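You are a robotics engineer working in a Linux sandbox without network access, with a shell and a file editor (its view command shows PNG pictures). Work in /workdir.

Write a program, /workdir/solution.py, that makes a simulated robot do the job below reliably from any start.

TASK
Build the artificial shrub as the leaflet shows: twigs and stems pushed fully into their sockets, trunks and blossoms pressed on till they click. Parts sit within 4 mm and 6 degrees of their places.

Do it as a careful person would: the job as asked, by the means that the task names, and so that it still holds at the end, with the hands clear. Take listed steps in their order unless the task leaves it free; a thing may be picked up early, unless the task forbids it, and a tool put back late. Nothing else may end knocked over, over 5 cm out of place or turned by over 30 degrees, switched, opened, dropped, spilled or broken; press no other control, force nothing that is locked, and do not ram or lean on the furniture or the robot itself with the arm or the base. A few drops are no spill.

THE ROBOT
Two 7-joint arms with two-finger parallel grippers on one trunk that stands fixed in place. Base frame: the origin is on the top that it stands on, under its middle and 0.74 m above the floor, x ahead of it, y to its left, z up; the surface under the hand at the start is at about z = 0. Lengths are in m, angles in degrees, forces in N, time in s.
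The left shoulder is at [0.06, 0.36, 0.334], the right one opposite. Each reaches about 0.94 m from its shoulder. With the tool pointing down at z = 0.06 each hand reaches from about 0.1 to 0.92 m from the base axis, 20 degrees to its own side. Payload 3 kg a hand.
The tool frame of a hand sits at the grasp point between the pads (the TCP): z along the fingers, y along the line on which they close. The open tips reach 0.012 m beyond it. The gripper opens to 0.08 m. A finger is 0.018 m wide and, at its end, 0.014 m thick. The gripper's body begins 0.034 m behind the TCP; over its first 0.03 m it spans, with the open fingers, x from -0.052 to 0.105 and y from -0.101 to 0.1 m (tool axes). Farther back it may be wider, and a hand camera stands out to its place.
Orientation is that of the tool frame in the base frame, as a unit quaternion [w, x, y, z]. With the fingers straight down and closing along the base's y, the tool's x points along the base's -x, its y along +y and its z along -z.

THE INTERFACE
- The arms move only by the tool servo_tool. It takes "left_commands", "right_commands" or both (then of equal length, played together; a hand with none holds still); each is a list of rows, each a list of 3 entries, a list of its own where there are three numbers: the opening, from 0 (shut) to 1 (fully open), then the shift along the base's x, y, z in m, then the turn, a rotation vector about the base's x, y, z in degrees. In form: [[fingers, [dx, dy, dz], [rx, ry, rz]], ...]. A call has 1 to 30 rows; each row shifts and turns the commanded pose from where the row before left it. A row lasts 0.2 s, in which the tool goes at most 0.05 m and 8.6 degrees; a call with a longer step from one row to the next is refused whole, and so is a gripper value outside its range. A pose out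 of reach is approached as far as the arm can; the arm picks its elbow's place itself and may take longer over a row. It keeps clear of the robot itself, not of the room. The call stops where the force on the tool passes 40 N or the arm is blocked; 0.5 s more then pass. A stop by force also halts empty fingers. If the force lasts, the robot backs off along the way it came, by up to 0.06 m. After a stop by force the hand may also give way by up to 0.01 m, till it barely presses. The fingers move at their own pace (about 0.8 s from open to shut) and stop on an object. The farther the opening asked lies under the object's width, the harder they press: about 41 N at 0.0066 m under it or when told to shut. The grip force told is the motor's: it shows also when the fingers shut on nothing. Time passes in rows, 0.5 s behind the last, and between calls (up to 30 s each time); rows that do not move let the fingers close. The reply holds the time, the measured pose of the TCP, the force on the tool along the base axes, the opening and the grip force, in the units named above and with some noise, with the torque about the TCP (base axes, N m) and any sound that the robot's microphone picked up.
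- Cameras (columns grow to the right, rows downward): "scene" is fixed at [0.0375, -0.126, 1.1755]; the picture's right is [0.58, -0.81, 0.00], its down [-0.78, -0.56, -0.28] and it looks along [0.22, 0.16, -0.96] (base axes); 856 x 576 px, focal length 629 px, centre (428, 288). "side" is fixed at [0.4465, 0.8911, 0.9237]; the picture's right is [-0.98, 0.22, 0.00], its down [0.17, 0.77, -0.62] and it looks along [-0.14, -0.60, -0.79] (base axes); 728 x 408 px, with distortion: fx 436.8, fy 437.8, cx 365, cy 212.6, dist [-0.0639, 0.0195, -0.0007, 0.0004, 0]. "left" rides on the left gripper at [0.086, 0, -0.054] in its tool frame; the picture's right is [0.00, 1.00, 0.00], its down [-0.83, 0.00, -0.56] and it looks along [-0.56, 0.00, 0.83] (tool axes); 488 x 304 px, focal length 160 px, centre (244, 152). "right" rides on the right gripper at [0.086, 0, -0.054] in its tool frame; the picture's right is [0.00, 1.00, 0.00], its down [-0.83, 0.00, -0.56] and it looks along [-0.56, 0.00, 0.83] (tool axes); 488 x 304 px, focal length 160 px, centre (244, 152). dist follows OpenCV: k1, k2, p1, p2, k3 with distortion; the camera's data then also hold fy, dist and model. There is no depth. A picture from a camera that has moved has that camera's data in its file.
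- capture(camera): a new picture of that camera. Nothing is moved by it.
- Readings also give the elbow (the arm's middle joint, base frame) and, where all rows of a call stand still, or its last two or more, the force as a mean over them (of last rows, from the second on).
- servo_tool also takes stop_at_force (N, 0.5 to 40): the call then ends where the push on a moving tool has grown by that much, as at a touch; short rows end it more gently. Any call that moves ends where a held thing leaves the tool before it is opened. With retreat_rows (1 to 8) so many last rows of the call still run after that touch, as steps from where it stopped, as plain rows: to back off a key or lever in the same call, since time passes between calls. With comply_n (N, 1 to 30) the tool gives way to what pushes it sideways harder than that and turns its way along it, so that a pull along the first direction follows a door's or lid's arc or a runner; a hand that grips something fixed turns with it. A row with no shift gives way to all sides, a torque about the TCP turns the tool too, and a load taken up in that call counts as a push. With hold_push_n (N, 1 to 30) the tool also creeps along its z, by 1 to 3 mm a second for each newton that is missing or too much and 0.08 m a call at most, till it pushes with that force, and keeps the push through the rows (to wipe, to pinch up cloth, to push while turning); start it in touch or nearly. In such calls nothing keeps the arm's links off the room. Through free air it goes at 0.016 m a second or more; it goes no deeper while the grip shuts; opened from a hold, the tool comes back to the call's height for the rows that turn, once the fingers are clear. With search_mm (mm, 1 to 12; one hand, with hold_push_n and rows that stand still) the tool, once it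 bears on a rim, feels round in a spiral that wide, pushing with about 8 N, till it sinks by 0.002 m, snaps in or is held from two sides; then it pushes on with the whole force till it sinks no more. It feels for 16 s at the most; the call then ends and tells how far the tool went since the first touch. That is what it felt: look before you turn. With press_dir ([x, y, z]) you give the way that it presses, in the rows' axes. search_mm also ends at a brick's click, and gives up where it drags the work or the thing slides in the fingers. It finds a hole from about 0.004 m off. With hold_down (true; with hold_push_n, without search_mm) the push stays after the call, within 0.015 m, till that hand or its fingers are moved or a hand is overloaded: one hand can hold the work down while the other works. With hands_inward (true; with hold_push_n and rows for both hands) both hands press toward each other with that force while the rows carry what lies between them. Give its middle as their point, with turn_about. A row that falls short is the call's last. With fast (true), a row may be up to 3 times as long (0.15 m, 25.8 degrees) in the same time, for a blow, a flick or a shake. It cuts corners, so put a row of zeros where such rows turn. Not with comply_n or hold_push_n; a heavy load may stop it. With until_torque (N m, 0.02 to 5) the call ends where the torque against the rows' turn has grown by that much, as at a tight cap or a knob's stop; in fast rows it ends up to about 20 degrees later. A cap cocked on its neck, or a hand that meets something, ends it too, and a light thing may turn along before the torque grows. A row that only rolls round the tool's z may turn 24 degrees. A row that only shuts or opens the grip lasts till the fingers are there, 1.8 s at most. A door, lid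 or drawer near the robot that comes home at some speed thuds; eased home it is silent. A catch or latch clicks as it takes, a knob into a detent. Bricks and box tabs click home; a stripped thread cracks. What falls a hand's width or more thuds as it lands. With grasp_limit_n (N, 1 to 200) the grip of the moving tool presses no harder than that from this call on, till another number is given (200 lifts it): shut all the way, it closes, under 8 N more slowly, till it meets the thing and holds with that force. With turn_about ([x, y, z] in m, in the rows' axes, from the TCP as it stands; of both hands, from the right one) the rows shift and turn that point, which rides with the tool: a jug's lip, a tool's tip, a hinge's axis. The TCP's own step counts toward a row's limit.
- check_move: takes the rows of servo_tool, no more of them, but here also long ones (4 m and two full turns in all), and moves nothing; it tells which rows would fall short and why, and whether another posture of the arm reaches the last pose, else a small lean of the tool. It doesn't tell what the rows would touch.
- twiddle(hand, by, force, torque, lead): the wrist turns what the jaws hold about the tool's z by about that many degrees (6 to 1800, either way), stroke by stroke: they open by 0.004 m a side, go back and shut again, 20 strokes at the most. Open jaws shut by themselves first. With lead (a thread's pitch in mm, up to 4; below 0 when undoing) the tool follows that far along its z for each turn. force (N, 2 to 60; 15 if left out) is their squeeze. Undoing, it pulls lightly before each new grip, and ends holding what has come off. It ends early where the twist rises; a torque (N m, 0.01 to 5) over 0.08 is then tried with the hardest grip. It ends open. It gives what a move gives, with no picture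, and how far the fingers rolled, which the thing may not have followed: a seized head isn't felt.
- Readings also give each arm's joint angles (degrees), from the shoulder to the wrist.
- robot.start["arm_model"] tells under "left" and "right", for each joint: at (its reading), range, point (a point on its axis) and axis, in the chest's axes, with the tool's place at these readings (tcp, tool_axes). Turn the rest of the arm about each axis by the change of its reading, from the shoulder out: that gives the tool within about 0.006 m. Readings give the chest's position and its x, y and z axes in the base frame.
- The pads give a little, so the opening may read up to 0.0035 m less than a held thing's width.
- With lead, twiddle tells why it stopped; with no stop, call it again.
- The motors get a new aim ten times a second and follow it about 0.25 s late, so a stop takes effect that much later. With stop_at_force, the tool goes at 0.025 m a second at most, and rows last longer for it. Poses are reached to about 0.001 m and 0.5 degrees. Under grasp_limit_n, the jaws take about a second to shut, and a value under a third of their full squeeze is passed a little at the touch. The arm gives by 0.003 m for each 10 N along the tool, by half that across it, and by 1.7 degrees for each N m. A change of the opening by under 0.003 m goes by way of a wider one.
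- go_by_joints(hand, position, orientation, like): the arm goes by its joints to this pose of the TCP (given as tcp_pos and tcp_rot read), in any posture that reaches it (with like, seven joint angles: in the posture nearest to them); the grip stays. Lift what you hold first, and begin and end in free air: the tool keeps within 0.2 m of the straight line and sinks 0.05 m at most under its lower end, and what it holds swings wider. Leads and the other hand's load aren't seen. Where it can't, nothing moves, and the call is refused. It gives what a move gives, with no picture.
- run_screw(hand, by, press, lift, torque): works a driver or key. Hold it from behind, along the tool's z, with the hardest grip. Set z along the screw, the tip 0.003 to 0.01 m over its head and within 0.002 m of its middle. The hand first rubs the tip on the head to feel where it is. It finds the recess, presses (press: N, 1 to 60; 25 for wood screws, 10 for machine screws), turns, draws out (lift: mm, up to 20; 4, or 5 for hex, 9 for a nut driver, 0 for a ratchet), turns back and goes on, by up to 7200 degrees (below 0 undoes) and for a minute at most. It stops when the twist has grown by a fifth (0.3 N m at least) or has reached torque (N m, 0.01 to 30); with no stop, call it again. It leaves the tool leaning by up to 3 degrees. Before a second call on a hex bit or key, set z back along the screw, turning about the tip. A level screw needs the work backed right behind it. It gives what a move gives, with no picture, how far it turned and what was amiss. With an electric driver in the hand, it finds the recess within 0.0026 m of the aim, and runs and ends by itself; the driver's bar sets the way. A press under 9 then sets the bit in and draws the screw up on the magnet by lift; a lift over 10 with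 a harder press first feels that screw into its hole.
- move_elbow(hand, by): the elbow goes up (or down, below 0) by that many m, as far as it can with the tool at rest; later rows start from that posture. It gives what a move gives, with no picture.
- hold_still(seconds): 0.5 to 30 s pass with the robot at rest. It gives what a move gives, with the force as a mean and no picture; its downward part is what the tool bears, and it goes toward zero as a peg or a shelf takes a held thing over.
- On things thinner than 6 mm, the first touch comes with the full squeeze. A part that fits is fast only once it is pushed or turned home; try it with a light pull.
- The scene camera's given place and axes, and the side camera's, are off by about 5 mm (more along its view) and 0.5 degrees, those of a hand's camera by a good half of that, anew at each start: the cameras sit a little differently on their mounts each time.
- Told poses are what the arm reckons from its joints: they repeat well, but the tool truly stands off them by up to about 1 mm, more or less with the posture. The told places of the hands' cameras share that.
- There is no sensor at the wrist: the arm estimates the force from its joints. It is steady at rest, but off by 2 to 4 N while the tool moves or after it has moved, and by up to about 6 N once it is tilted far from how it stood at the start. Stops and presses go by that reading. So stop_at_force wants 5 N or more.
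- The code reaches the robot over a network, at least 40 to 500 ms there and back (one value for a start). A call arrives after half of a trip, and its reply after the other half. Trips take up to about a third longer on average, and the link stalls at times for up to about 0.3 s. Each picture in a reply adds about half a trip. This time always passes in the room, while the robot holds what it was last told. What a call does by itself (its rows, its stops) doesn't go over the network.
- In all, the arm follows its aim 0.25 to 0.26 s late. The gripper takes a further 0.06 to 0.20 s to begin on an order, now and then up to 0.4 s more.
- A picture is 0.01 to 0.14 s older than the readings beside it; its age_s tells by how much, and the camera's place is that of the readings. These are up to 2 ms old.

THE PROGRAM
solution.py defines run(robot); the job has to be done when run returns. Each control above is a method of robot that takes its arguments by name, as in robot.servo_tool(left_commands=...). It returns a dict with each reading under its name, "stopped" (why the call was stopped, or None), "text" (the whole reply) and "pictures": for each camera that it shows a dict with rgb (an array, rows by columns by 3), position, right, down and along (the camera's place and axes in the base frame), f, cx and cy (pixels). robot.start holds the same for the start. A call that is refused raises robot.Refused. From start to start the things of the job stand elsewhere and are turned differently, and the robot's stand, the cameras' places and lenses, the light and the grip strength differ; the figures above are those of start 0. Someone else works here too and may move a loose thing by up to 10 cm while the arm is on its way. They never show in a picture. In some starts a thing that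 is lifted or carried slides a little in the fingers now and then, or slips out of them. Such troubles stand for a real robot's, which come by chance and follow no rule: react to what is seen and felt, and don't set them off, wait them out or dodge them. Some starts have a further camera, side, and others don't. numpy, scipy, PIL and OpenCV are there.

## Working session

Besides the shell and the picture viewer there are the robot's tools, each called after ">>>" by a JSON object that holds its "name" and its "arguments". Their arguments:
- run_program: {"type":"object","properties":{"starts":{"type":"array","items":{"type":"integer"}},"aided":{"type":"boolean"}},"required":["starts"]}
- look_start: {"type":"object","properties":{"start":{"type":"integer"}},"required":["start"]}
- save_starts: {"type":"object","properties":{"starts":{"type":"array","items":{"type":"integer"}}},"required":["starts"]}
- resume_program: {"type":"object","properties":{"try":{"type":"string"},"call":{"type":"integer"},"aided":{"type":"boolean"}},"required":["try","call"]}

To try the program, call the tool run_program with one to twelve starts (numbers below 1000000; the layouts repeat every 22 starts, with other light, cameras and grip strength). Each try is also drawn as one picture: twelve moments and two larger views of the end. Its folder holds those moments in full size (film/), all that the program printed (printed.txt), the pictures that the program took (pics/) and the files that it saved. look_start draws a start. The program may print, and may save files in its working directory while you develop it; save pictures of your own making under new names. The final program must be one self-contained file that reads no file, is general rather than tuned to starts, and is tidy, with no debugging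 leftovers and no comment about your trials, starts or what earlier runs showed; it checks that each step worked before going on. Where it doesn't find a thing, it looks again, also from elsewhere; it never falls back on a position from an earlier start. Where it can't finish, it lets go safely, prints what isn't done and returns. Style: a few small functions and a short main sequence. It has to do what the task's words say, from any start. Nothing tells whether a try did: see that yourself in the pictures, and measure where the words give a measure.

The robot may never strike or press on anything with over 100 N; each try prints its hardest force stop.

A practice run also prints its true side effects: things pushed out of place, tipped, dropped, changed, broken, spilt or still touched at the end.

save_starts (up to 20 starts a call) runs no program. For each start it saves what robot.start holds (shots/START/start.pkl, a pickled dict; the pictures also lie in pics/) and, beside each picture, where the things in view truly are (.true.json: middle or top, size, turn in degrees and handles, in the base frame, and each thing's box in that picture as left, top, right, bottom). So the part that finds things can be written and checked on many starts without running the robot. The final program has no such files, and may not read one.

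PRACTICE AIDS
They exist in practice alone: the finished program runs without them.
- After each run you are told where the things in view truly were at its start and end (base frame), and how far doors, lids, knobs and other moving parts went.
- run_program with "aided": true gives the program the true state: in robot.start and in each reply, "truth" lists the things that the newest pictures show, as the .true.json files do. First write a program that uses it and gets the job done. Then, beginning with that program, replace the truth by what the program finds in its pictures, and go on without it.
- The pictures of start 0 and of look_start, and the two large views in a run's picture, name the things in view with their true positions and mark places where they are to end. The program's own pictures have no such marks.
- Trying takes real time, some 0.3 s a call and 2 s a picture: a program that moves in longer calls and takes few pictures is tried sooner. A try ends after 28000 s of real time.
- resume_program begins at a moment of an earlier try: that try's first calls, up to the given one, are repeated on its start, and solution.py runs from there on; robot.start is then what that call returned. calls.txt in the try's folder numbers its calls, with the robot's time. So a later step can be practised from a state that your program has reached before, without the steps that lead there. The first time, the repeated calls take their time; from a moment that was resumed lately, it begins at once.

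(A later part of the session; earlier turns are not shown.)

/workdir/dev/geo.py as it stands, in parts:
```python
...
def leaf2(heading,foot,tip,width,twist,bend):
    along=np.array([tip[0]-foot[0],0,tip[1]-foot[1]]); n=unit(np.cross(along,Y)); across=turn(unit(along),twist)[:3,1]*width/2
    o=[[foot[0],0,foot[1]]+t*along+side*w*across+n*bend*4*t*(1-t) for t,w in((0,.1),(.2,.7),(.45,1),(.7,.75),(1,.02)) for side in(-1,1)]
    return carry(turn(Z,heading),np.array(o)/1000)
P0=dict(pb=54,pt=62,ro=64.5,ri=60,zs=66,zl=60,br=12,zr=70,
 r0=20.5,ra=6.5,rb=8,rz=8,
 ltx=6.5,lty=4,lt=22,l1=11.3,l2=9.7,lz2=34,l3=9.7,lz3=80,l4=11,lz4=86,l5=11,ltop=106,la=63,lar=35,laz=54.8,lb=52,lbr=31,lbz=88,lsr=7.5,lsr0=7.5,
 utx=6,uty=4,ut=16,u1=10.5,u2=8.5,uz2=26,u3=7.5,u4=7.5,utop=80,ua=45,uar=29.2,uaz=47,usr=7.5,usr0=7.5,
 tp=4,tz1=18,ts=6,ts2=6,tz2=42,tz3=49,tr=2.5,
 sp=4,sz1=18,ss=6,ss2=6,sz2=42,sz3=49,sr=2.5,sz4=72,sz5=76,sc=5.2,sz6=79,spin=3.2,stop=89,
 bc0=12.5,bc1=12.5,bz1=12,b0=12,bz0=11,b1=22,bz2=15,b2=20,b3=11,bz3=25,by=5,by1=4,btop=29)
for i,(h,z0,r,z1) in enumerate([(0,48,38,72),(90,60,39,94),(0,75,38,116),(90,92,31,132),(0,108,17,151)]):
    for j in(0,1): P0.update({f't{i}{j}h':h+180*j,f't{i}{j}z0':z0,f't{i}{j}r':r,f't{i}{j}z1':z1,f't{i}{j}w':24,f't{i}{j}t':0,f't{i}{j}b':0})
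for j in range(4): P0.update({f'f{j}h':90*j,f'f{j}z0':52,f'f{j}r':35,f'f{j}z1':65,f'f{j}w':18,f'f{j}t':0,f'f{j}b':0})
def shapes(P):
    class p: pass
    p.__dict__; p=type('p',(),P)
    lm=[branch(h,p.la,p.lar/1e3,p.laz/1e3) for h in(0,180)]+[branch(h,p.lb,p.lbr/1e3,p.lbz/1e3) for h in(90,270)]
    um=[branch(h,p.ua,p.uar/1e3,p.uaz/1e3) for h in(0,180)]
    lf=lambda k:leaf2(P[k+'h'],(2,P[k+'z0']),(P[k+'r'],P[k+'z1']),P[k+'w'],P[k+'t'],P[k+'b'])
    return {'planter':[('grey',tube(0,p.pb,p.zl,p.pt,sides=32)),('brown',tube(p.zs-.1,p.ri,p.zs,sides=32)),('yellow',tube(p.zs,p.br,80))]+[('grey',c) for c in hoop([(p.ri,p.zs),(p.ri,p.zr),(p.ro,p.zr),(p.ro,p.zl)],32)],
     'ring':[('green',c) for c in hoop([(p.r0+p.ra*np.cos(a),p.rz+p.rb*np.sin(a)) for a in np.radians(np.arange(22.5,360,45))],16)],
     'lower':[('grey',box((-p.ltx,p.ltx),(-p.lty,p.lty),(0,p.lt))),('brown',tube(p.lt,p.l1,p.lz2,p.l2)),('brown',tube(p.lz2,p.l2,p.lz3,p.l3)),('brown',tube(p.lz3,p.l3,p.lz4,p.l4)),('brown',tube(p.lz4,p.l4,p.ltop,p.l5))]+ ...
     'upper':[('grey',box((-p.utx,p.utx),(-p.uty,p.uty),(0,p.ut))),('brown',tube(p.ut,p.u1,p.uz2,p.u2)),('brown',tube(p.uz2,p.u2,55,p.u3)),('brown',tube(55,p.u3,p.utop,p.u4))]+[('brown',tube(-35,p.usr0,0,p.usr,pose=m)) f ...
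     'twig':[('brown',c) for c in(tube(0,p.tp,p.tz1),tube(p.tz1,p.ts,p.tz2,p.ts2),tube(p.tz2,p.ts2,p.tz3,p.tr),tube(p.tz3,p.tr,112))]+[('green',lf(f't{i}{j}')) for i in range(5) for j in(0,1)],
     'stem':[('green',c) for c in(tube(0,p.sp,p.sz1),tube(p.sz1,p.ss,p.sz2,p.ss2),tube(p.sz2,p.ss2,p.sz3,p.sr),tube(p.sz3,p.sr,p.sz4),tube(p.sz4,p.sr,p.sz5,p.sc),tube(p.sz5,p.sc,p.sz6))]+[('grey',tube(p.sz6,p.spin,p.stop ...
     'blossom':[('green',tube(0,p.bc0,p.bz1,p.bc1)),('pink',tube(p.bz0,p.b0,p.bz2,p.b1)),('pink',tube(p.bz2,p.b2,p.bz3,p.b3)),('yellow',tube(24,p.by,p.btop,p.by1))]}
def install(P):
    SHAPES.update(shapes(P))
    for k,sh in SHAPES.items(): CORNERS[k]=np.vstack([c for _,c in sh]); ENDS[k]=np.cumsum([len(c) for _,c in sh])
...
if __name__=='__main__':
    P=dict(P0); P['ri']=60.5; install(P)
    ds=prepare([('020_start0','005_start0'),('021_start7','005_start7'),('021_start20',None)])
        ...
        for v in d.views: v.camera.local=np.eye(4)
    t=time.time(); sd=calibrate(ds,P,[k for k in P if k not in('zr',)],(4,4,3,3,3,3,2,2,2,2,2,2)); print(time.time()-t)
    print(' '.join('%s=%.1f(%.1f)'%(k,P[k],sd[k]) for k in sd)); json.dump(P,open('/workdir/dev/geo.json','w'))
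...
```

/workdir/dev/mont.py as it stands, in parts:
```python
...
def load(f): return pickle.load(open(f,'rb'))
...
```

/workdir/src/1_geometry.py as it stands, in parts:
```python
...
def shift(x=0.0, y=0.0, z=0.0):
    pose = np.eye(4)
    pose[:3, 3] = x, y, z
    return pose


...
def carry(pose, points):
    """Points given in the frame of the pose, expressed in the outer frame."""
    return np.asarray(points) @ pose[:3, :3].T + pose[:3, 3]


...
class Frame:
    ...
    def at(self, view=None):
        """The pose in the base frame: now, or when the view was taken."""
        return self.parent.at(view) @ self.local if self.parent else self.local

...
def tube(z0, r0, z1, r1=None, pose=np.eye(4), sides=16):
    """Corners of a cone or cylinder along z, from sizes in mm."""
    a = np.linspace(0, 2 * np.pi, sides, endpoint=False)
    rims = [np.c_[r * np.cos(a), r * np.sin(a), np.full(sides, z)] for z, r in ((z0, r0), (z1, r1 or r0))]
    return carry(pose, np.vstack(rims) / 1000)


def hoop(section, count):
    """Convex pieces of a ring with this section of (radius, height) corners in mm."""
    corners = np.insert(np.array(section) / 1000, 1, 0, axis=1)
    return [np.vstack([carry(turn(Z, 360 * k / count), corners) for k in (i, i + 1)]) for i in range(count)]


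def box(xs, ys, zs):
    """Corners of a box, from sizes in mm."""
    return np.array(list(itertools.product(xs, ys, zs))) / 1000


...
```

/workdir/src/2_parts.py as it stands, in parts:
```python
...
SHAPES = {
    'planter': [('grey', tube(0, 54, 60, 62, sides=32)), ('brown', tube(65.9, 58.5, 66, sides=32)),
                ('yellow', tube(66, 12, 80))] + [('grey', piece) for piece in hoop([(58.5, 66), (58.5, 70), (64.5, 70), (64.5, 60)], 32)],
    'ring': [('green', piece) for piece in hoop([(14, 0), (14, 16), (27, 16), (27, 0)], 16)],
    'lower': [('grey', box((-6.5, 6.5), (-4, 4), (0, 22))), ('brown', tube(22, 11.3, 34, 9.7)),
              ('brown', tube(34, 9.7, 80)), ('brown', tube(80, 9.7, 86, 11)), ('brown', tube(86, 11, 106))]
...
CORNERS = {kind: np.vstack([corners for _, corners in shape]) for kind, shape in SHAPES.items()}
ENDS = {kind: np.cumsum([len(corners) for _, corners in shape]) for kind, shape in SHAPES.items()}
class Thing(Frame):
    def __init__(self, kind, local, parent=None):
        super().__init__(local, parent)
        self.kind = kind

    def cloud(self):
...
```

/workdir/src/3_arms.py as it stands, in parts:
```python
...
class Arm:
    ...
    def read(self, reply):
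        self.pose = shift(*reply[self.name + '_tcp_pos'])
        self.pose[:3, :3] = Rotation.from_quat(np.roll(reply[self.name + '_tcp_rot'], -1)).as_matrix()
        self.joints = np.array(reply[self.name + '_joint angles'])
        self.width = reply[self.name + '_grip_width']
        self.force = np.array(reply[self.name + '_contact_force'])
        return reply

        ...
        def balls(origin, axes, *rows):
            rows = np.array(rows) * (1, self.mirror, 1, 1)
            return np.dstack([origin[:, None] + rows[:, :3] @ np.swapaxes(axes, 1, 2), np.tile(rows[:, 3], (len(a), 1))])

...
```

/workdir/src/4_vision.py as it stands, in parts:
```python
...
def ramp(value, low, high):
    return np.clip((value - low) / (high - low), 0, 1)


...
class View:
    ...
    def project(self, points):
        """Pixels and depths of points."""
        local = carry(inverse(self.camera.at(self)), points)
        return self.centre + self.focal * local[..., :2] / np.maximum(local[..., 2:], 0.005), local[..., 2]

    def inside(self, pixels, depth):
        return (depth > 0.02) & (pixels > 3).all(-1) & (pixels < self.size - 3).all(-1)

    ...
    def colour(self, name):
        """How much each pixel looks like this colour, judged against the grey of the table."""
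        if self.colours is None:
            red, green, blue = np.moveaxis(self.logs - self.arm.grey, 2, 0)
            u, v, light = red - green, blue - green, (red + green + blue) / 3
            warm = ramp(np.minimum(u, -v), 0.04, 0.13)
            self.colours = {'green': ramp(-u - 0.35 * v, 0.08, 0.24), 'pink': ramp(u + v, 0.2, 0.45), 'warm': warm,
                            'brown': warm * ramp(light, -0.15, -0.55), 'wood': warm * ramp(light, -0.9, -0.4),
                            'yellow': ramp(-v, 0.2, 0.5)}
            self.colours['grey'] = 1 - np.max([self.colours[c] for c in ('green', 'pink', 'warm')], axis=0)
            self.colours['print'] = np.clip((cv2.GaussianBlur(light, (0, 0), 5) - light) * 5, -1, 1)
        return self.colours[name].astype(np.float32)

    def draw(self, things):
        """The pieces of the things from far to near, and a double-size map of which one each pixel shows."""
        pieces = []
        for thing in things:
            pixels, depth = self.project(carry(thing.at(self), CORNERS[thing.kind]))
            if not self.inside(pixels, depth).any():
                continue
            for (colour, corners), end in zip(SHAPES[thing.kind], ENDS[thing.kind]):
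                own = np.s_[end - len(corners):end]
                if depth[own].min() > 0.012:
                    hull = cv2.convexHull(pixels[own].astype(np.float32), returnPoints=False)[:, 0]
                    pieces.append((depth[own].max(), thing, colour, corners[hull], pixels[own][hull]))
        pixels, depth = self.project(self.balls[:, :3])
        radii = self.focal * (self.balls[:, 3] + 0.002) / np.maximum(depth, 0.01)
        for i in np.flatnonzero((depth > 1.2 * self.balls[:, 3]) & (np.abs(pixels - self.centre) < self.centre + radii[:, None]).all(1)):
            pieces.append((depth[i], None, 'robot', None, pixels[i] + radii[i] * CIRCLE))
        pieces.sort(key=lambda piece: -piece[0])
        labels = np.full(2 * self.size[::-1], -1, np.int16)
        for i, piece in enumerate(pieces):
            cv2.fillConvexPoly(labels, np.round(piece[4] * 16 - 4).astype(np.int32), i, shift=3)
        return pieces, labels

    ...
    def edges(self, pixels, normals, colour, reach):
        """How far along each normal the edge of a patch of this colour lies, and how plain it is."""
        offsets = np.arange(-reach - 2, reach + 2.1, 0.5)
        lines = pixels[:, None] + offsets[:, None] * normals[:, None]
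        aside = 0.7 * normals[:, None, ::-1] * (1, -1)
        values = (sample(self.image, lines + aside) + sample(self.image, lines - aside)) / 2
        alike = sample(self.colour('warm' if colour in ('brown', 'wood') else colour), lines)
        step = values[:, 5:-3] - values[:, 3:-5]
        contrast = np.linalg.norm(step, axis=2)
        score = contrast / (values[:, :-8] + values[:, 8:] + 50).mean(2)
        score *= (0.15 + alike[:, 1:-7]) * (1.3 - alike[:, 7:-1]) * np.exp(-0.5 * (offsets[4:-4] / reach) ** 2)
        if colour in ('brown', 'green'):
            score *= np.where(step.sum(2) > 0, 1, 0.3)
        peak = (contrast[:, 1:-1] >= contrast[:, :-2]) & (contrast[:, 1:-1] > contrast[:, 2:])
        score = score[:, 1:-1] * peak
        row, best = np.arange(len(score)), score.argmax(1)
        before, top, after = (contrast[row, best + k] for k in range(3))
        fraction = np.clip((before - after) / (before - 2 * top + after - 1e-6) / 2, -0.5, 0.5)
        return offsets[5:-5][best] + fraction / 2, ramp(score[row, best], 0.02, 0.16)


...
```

View /workdir/tmp/a.png

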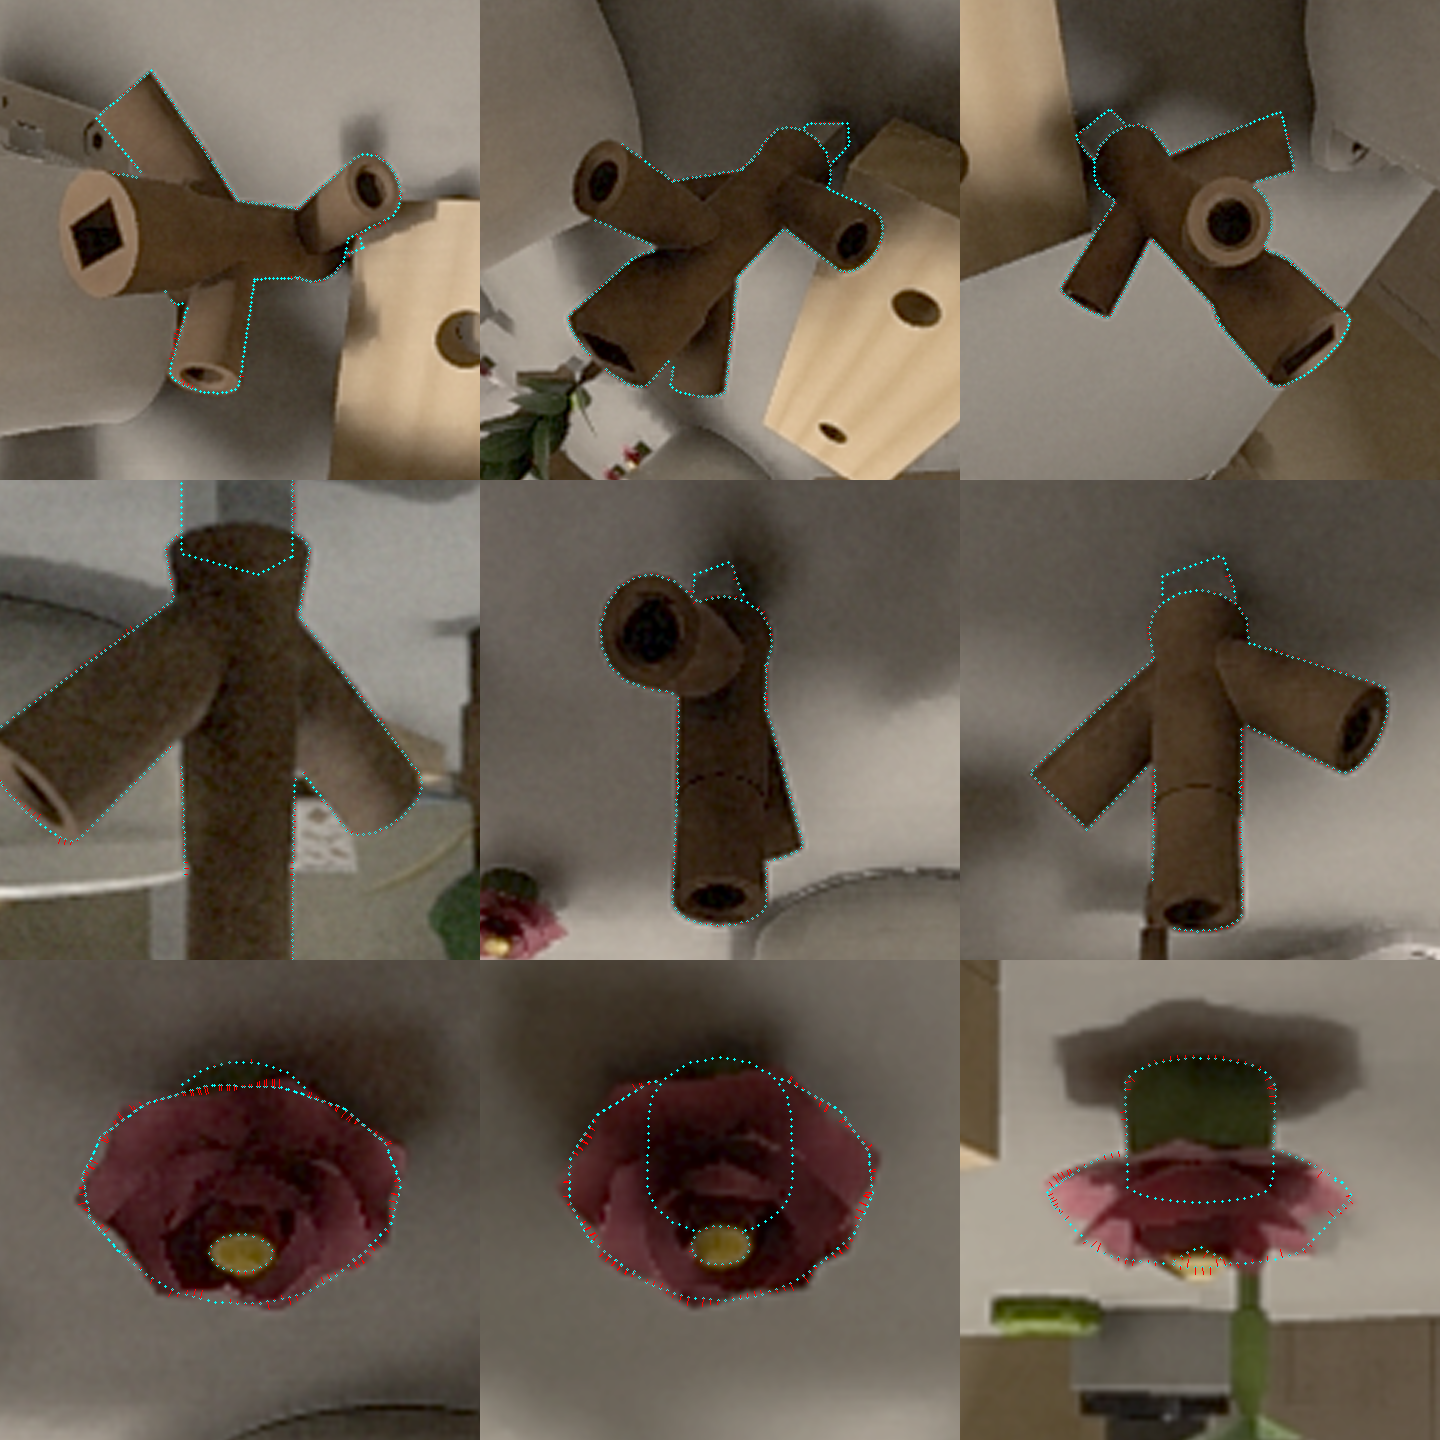

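View /workdir/tmp/b.png

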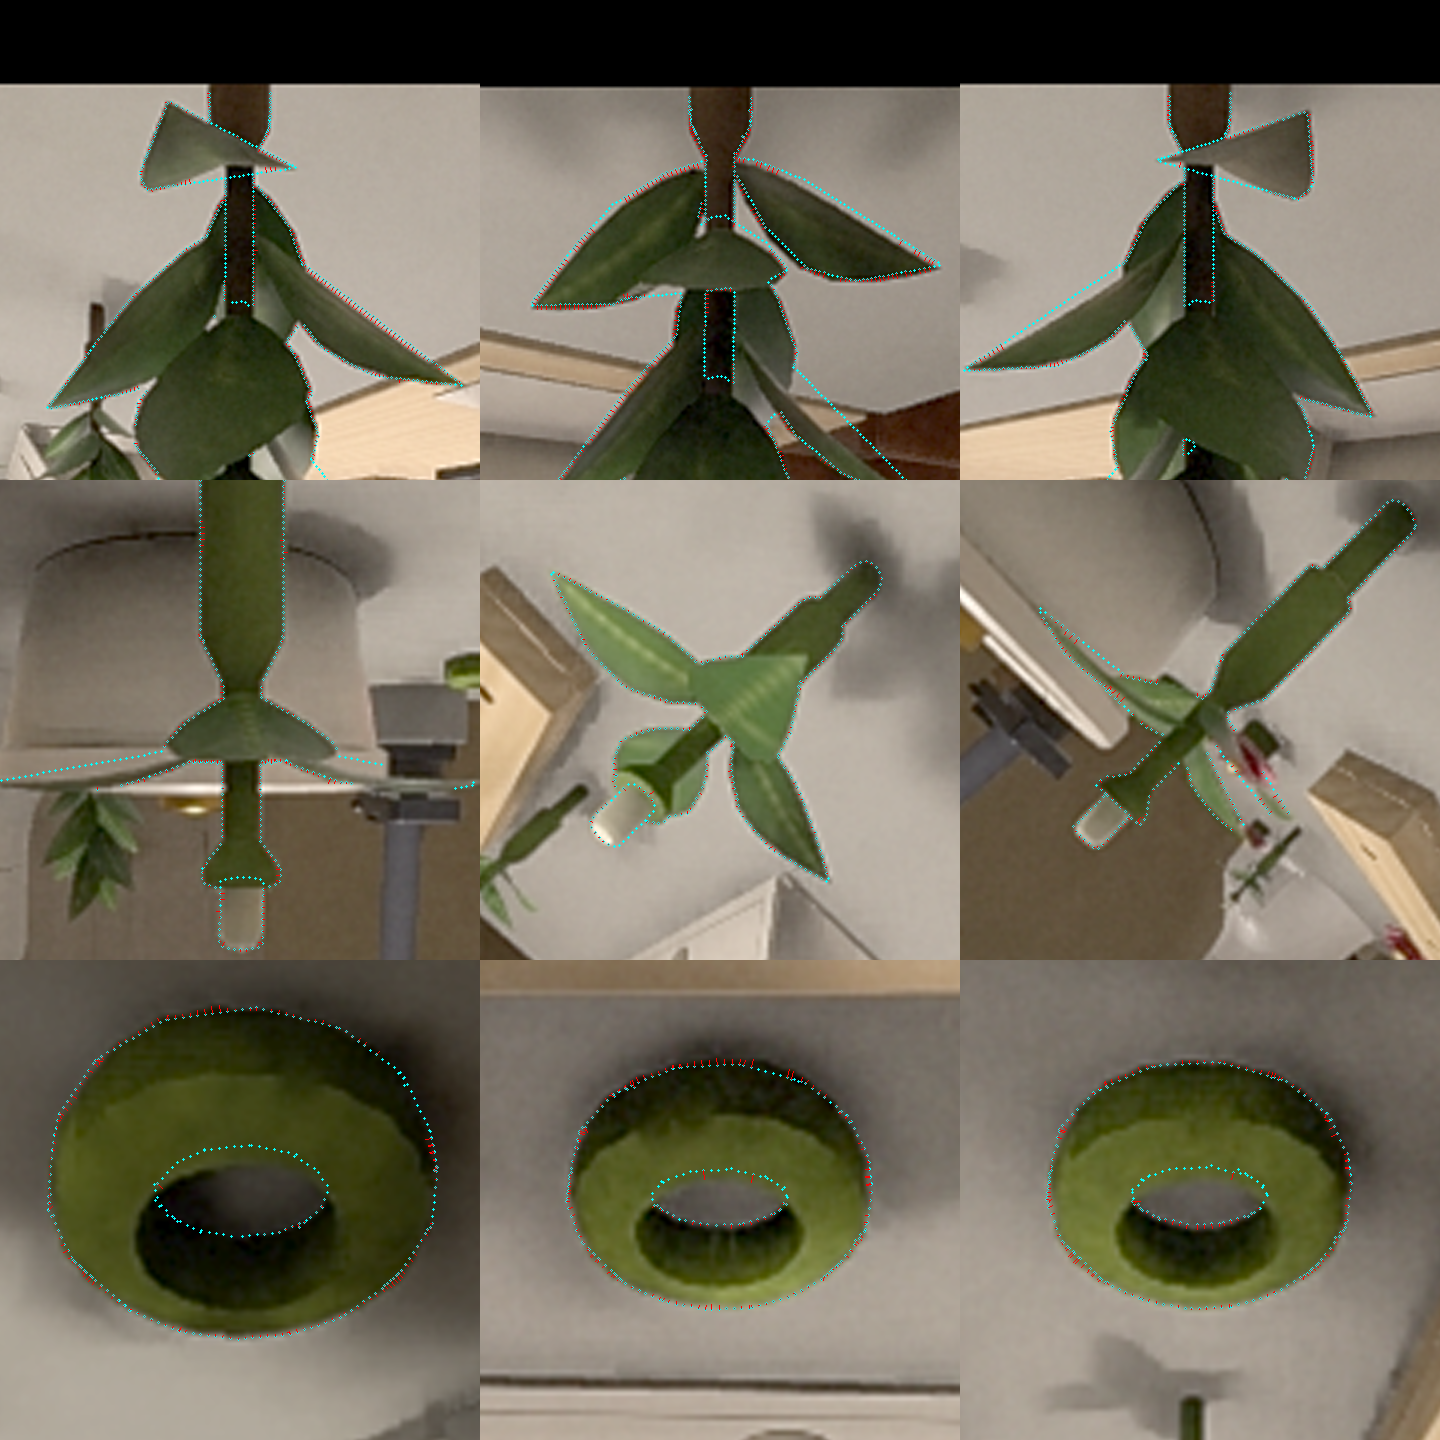

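```bash
cd /workdir && python3 - <<'E'
s=open('src/4_vision.py').read()
old=s[s.index("        for thing in things:\n            pixels, depth"):s.index("        pixels, depth = self.project(self.balls")]
new='''        for thing in things:
            points = carry(thing.at(self), CORNERS[thing.kind])
            pixels, depth = self.project(points)
            if not self.inside(pixels, depth).any():
                continue
            distance = np.linalg.norm(points - eye, axis=1)
            for (colour, corners), end in zip(SHAPES[thing.kind], ENDS[thing.kind]):
                own = np.s_[end - len(corners):end]
                if depth[own].min() > 0.012 and corners[:, 2].max() > thing.sunk:
                    hull = cv2.convexHull(pixels[own].astype(np.float32), returnPoints=False)[:, 0]
                    far = distance[own].max() if thing.kind == 'planter' else distance[own].mean()
                    pieces.append((far, thing, colour, corners[hull], pixels[own][hull]))
'''
s=s.replace(old,new).replace("        pieces = []\n","        pieces, eye = [], self.camera.at(self)[:3, 3]\n")
s=s.replace("pieces.append((depth[i], None,","pieces.append((np.linalg.norm(self.balls[i, :3] - eye), None,")
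s=s.replace("'yellow': ramp(-v, 0.2, 0.5)}","'yellow': ramp(-v, 0.2, 0.5), 'black': ramp(light, -0.3, -2.5)}")
s=s.replace("if colour in ('brown', 'green'):","if colour in ('brown', 'green', 'black'):")
open('src/4_vision.py','w').write(s)
s=open('src/2_parts.py').read()
s=s.replace("        self.kind = kind\n","        self.kind, self.sunk = kind, 0.0\n")
open('src/2_parts.py','w').write(s)
s=open('dev/geo.py').read()
s=s.replace("hoop([(p.r0+p.ra*np.cos(a),p.rz+p.rb*np.sin(a)) for a in np.radians(np.arange(22.5,360,45))],16)","hoop([(p.rin,0),(p.rin,p.rh),(p.rtop,p.rh),(p.rmid,p.rzm),(p.rbot,0)],16)")
s=s.replace(" r0=20.5,ra=6.5,rb=8,rz=8,"," rin=14.5,rh=16,rtop=25.5,rmid=28,rzm=6,rbot=27,hole=4.3,psx=7,psy=4.3,lsx=7,lsy=4.3,")
s=s.replace("('yellow',tube(p.zs,p.br,80))]","('yellow',tube(p.zs,p.br,80)),('black',box((-p.psx,p.psx),(-p.psy,p.psy),(80,)))]")
s=s.replace("for m in lm],","for m in lm]+[('black',tube(0,p.hole,.05,pose=m)) for m in lm]+[('black',box((-p.lsx,p.lsx),(-p.lsy,p.lsy),(p.ltop,)))],")
s=s.replace("for m in um],","for m in um]+[('black',tube(0,p.hole,.05,pose=m)) for m in um+[shift(z=p.utop/1e3)]],")
s=s.replace("for j in(0,1): P0.update({f't{i}{j}h':h+180*j,f't{i}{j}z0'","for j in(0,): P0.update({f't{i}{j}z0'").replace("f't{i}{j}t':0,","").replace("for j in range(4): P0.update({f'f{j}h':90*j,","for j in range(2): P0.update({").replace("f'f{j}t':0,","")
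s=s.replace("lf=lambda k:leaf2(P[k+'h'],(2,P[k+'z0']),(P[k+'r'],P[k+'z1']),P[k+'w'],P[k+'t'],P[k+'b'])","lf=lambda k,h:leaf2(h,(2,P[k+'z0']),(P[k+'r'],P[k+'z1']),P[k+'w'],0,P[k+'b'])")
s=s.replace("lf(f't{i}{j}')","lf(f't{i}0',90*(i%2)+180*j)").replace("lf(f'f{j}')","lf(f'f{j%2}',90*j)")
s=s.replace("('yellow',tube(24,p.by,p.btop,p.by1))","('yellow',tube(p.byz,p.by,p.btop,p.by1))").replace("by=5,by1=4,btop=29","by=4,by1=3,byz=25,btop=28")
s=s.replace("    P=dict(P0); P['ri']=60.5; install(P)","    P=dict(P0); P.update({k:v for k,v in json.load(open('/workdir/dev/geo.json')).items() if k in P0 and k not in('by','by1','btop')}); P0.update(P); install(P)")
s=s.replace("(4,4,3,3,3,3,2,2,2,2,2,2)","(3,3,3,2,2,2,2,2,2)")
open('dev/geo.py','w').write(s)
E
cp dev/geo.json dev/geo1.json; timeout 570 python3 dev/geo.py
```

```text
planter grey:0.21/0.59 planter brown:0.10/0.91 planter yellow:0.50/0.61 planter black:0.14/0.81 stem grey:0.28/0.64 blossom yellow:0.14/0.96 stem green:0.18/0.83 twig green:0.24/0.71 ring green:0.26/0.84 twig brown:0.16/0.77 upper grey:0.21/0.21 upper black:0.47/0.76 upper brown:0.18/0.88 blossom pink:0.57/0.76 blossom green:0.20/0.62 lower black:0.27/0.82 lower brown:0.12/0.71 lower grey:0.18/0.21
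92.62857341766357
pb=55.0(0.0) pt=67.1(0.0) ro=66.8(0.0) ri=61.0(0.0) zs=68.6(0.0) zl=66.2(0.1) br=11.9(0.0) rin=15.5(0.1) rh=13.6(0.1) rtop=26.9(0.1) rmid=29.0(0.0) rzm=8.5(0.2) rbot=28.0(0.0) hole=4.3(0.0) psx=6.7(0.1) psy=4.3(0.0) lsx=6.9(0.2) lsy=4.4(0.1) ltx=7.2(0.2) lty=3.4(0.3) lt=21.9(0.2) l1=11.9(0.1) l2=10.4(0.2) lz2=31.0(1.2) l3=9.6(0.1) lz3=80.7(0.9) l4=11.4(0.1) lz4=86.3(0.5) l5=11.3(0.1) ltop=105.8(0.1) la=61.7(0.4) lar=34.9(0.1) laz=54.6(0.1) lb=52.2(0.5) lbr=30.9(0.1) lbz=88.0(0.1) lsr=7.9(0.1) lsr0=6.7(0.1) utx=6.8(0.1) uty=4.2(0.2) ut=15.7(0.1) u1=10.3(0.1) u2=9.1(0.1) uz2=22.4(0.5) u3=7.8(0.0) u4=7.6(0.0) utop=79.4(0.1) ua=47.9(0.2) uar=29.4(0.0) uaz=50.4(0.1) usr=7.8(0.0) usr0=6.7(0.1) tp=3.8(0.0) tz1=21.9(0.1) ts=6.0(0.0) ts2=5.8(0.0) tz2=45.6(0.1) tz3=52.2(0.2) tr=2.7(0.0) sp=3.8(0.0) sz1=21.3(0.1) ss=5.9(0.0) ss2=5.8(0.0) sz2=45.2(0.1) sz3=51.5(0.2) sr=2.7(0.0) sz4=73.8(0.2) sz5=77.4(0.1) sc=5.5(0.0) sz6=79.3(0.1) spin=3.0(0.0) stop=88.0(0.1) bc0=11.5(0.1) bc1=11.0(0.3) bz1=14.6(3.0) b0=18.0(0.5) bz0=14.0(0.2) b1=22.7(0.0) bz2=17.2(0.1) b2=22.7(0.0) b3=16.2(0.2) bz3=24.1(0.2) by=4.2(0.0) by1=2.6(0.3) byz=26.2(0.1) btop=28.0(0.3) t00z0=54.0(0.1) t00r=38.7(0.1) t00z1=77.2(0.1) t00w=24.3(0.1) t00b=4.9(0.1) t10z0=65.8(0.1) t10r=39.5(0.1) t10z1=98.0(0.1) t10w=27.6(0.1) t10b=5.5(0.1) t20z0=81.4(0.1) t20r=37.6(0.1) t20z1=119.3(0.1) t20w=28.7(0.1) t20b=5.9(0.1) t30z0=95.2(0.2) t30r=32.2(0.1) t30z1=135.4(0.1) t30w=27.6(0.1) t30b=5.7(0.1) t40z0=107.6(0.2) t40r=17.5(0.1) t40z1=153.3(0.1) t40w=25.4(0.1) t40b=5.4(0.1) f0z0=52.9(0.1) f0r=36.0(0.1) f0z1=62.5(0.1) f0w=20.1(0.1) f0b=3.7(0.1) f1z0=59.6(0.1) f1r=34.8(0.1) f1z1=65.7(0.1) f1w=19.1(0.1) f1b=3.5(0.1)
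left [ 1.29  2.11  3.28  0.04  0.24 -0.28]
right [-0.41  0.64 -5.4  -0.05  0.02  0.06]
view errors [0.2117 0.1855 0.2123 0.0552 0.0427 0.0545]
left [-0.88  1.21  2.48  0.03  0.21  0.11]
right [ 1.21  2.27 -0.2   0.09 -0.23 -0.01]
view errors [0.1618 0.1256 0.1863 0.0523 0.0435 0.0504]
left [ 4.82  1.87 -3.39  0.07 -0.11 -0.12]
right [-0.23 -1.6  -2.3   0.26 -0.31  0.32]
view errors [0.3642 0.4084 0.4395 0.1035 0.0644 0.0815]
```

```bash
cd /workdir && ls && wc -l src/* dev/* && cat src/1_geometry.py src/2_parts.py
```

```text
dev
pics
runs
shots
solution.py
src
start0
tmp
  108 src/1_geometry.py
   45 src/2_parts.py
  272 src/3_arms.py
  165 src/4_vision.py
   25 dev/aid.py
    2 dev/build.sh
   51 dev/cell.py
   39 dev/cell2.py
   27 dev/col.py
   58 dev/data1.py
   14 dev/e1.py
   20 dev/e10.py
    6 dev/e11.py
   20 dev/e12.py
   50 dev/e2.py
   21 dev/e3.py
   19 dev/e4.py
   15 dev/e5.py
   13 dev/e6.py
   61 dev/e7.py
   11 dev/e8.py
   11 dev/e9.py
    0 dev/geo.json
  114 dev/geo.py
    0 dev/geo1.json
   47 dev/kin0.py
   46 dev/lib0.py
   28 dev/mont.py
   11 dev/off.py
   45 dev/p1.py
   19 dev/p2.py
   15 dev/p3.py
   31 dev/util.py
    9 dev/v1.py
   22 dev/vis.py
 1440 total
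"""Builds the artificial shrub: moss ring, lower trunk, twigs, upper trunk, stems, blossoms.

Poses are 4 x 4 matrices in the base frame; lengths are in m and angles in degrees.
"""
import itertools

import cv2
import numpy as np
from scipy import ndimage
from scipy.spatial import cKDTree
from scipy.spatial.transform import Rotation

X, Y, Z = np.eye(3)
CIRCLE = np.array([(np.cos(a), np.sin(a)) for a in np.radians(np.arange(0, 360, 30))])
RANDOM = np.random.default_rng(0)


class Trouble(Exception):
    """A step did not work."""


# ---------------------------------------------------------------- geometry

def unit(v):
    return np.asarray(v, float) / np.linalg.norm(v)


def shift(x=0.0, y=0.0, z=0.0):
    pose = np.eye(4)
    pose[:3, 3] = x, y, z
    return pose


def turn(axis, degrees):
    pose = np.eye(4)
    pose[:3, :3] = Rotation.from_rotvec(np.radians(degrees) * np.asarray(axis, float)).as_matrix()
    return pose


def inverse(pose):
    return np.linalg.inv(pose)


def carry(pose, points):
    """Points given in the frame of the pose, expressed in the outer frame."""
    return np.asarray(points) @ pose[:3, :3].T + pose[:3, 3]


def rotation_between(a, b):
    """Rotation vector, in degrees, that turns pose a into pose b."""
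    return np.degrees(Rotation.from_matrix(b[:3, :3] @ a[:3, :3].T).as_rotvec())


def angle(u, v):
    return np.degrees(np.arccos(np.clip(unit(u) @ unit(v), -1, 1)))


def thin_out(points, spacing):
    return points[np.unique(np.round(points / spacing).astype(int), axis=0, return_index=True)[1]]


class Frame:
    """A pose that rides on a parent frame."""

    def __init__(self, local, parent=None):
        self.local, self.parent = local, parent

    def at(self, view=None):
        """The pose in the base frame: now, or when the view was taken."""
        return self.parent.at(view) @ self.local if self.parent else self.local

    def chain(self):
        return [self] + (self.parent.chain() if self.parent else [])


def tube(z0, r0, z1, r1=None, pose=np.eye(4), sides=16):
    """Corners of a cone or cylinder along z, from sizes in mm."""
    a = np.linspace(0, 2 * np.pi, sides, endpoint=False)
    rims = [np.c_[r * np.cos(a), r * np.sin(a), np.full(sides, z)] for z, r in ((z0, r0), (z1, r1 or r0))]
    return carry(pose, np.vstack(rims) / 1000)


def hoop(section, count):
    """Convex pieces of a ring with this section of (radius, height) corners in mm."""
    corners = np.insert(np.array(section) / 1000, 1, 0, axis=1)
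    return [np.vstack([carry(turn(Z, 360 * k / count), corners) for k in (i, i + 1)]) for i in range(count)]


def box(xs, ys, zs):
    """Corners of a box, from sizes in mm."""
    return np.array(list(itertools.product(xs, ys, zs))) / 1000


def leaf(heading, foot, tip, width, twist=0.0):
    """Outline of a leaf from its foot to its tip, each given as (radius, height) in mm."""
    along = np.array([tip[0] - foot[0], 0, tip[1] - foot[1]])
    across = turn(unit(along), twist)[:3, 1] * width / 2
    outline = [[foot[0], 0, foot[1]] + t * along + side * w * across
               for t, w in ((0, 0.1), (0.2, 0.7), (0.45, 1), (0.7, 0.75), (1, 0)) for side in (-1, 1)]
    return carry(turn(Z, heading), np.array(outline) / 1000)


def fill(corners, spacing):
    """Points throughout a convex piece."""
    steps = np.linspace(0, 1, int(np.linalg.norm(np.ptp(corners, axis=0)) / spacing) + 2)[:, None, None, None]
    return thin_out((corners[:, None] * steps + corners[None] * (1 - steps)).reshape(-1, 3), spacing)


# ---------------------------------------------------------------- the parts
# Each part's frame has its origin at the lower end and z along its axis.

def branch(heading, lean, radius, height):
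    """Frame at the mouth of a socket, with z pointing out of it."""
    return turn(Z, heading) @ shift(radius, 0, height) @ turn(Y, lean)


TWIG_MOUTHS = [branch(h, 63, 0.035, 0.0548) for h in (0, 180)] + [branch(h, 52, 0.031, 0.088) for h in (90, 270)]
STEM_MOUTHS = [branch(h, 45, 0.029, 0.047) for h in (0, 180)] + [shift(z=0.080)]
STEM_BODY = [tube(0, 4, 18), tube(18, 6, 42), tube(42, 6, 49, 2.5)]
TWIG_LEAVES = [(0, 48, 38, 72), (90, 60, 39, 94), (0, 75, 38, 116), (90, 92, 31, 132), (0, 108, 17, 151)]

SHAPES = {
    'planter': [('grey', tube(0, 54, 60, 62, sides=32)), ('brown', tube(65.9, 58.5, 66, sides=32)),
                ('yellow', tube(66, 12, 80))] + [('grey', piece) for piece in hoop([(58.5, 66), (58.5, 70), (64.5, 70), (64.5, 60)], 32)],
    'ring': [('green', piece) for piece in hoop([(14, 0), (14, 16), (27, 16), (27, 0)], 16)],
    'lower': [('grey', box((-6.5, 6.5), (-4, 4), (0, 22))), ('brown', tube(22, 11.3, 34, 9.7)),
              ('brown', tube(34, 9.7, 80)), ('brown', tube(80, 9.7, 86, 11)), ('brown', tube(86, 11, 106))]
             + [('brown', tube(-35, 7.5, 0, pose=mouth)) for mouth in TWIG_MOUTHS],
    'upper': [('grey', box((-6, 6), (-4, 4), (0, 16))), ('brown', tube(16, 10.5, 26, 8.5)),
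              ('brown', tube(26, 8.5, 80, 7.5))]
             + [('brown', tube(-35, 7.5, 0, pose=mouth)) for mouth in STEM_MOUTHS[:2]],
    'twig': [('brown', piece) for piece in STEM_BODY + [tube(49, 2.5, 112)]]
            + [('green', leaf(h + half, (2, z0), (r, z1), 24)) for h, z0, r, z1 in TWIG_LEAVES for half in (0, 180)],
    'stem': [('green', piece) for piece in STEM_BODY + [tube(49, 2.5, 72), tube(72, 2.5, 76, 5.2), tube(76, 5.2, 79)]]
            + [('grey', tube(79, 3.2, 89))]
            + [('green', leaf(h, (2, 52), (35, 65), 18)) for h in range(0, 360, 90)],
    'blossom': [('green', tube(0, 12.5, 12)), ('pink', tube(11, 12, 15, 23)), ('pink', tube(15, 20, 25, 11)),
                ('yellow', tube(24, 5, 29, 4))],
}
CLOUDS = {kind: thin_out(np.vstack([fill(c, 0.004) for _, c in shape]), 0.004) for kind, shape in SHAPES.items()}
CORNERS = {kind: np.vstack([corners for _, corners in shape]) for kind, shape in SHAPES.items()}
ENDS = {kind: np.cumsum([len(corners) for _, corners in shape]) for kind, shape in SHAPES.items()}


class Thing(Frame):
    def __init__(self, kind, local, parent=None):
        super().__init__(local, parent)
        self.kind, self.sunk = kind, 0.0

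    def cloud(self):
        return carry(self.at(), CLOUDS[self.kind])
```

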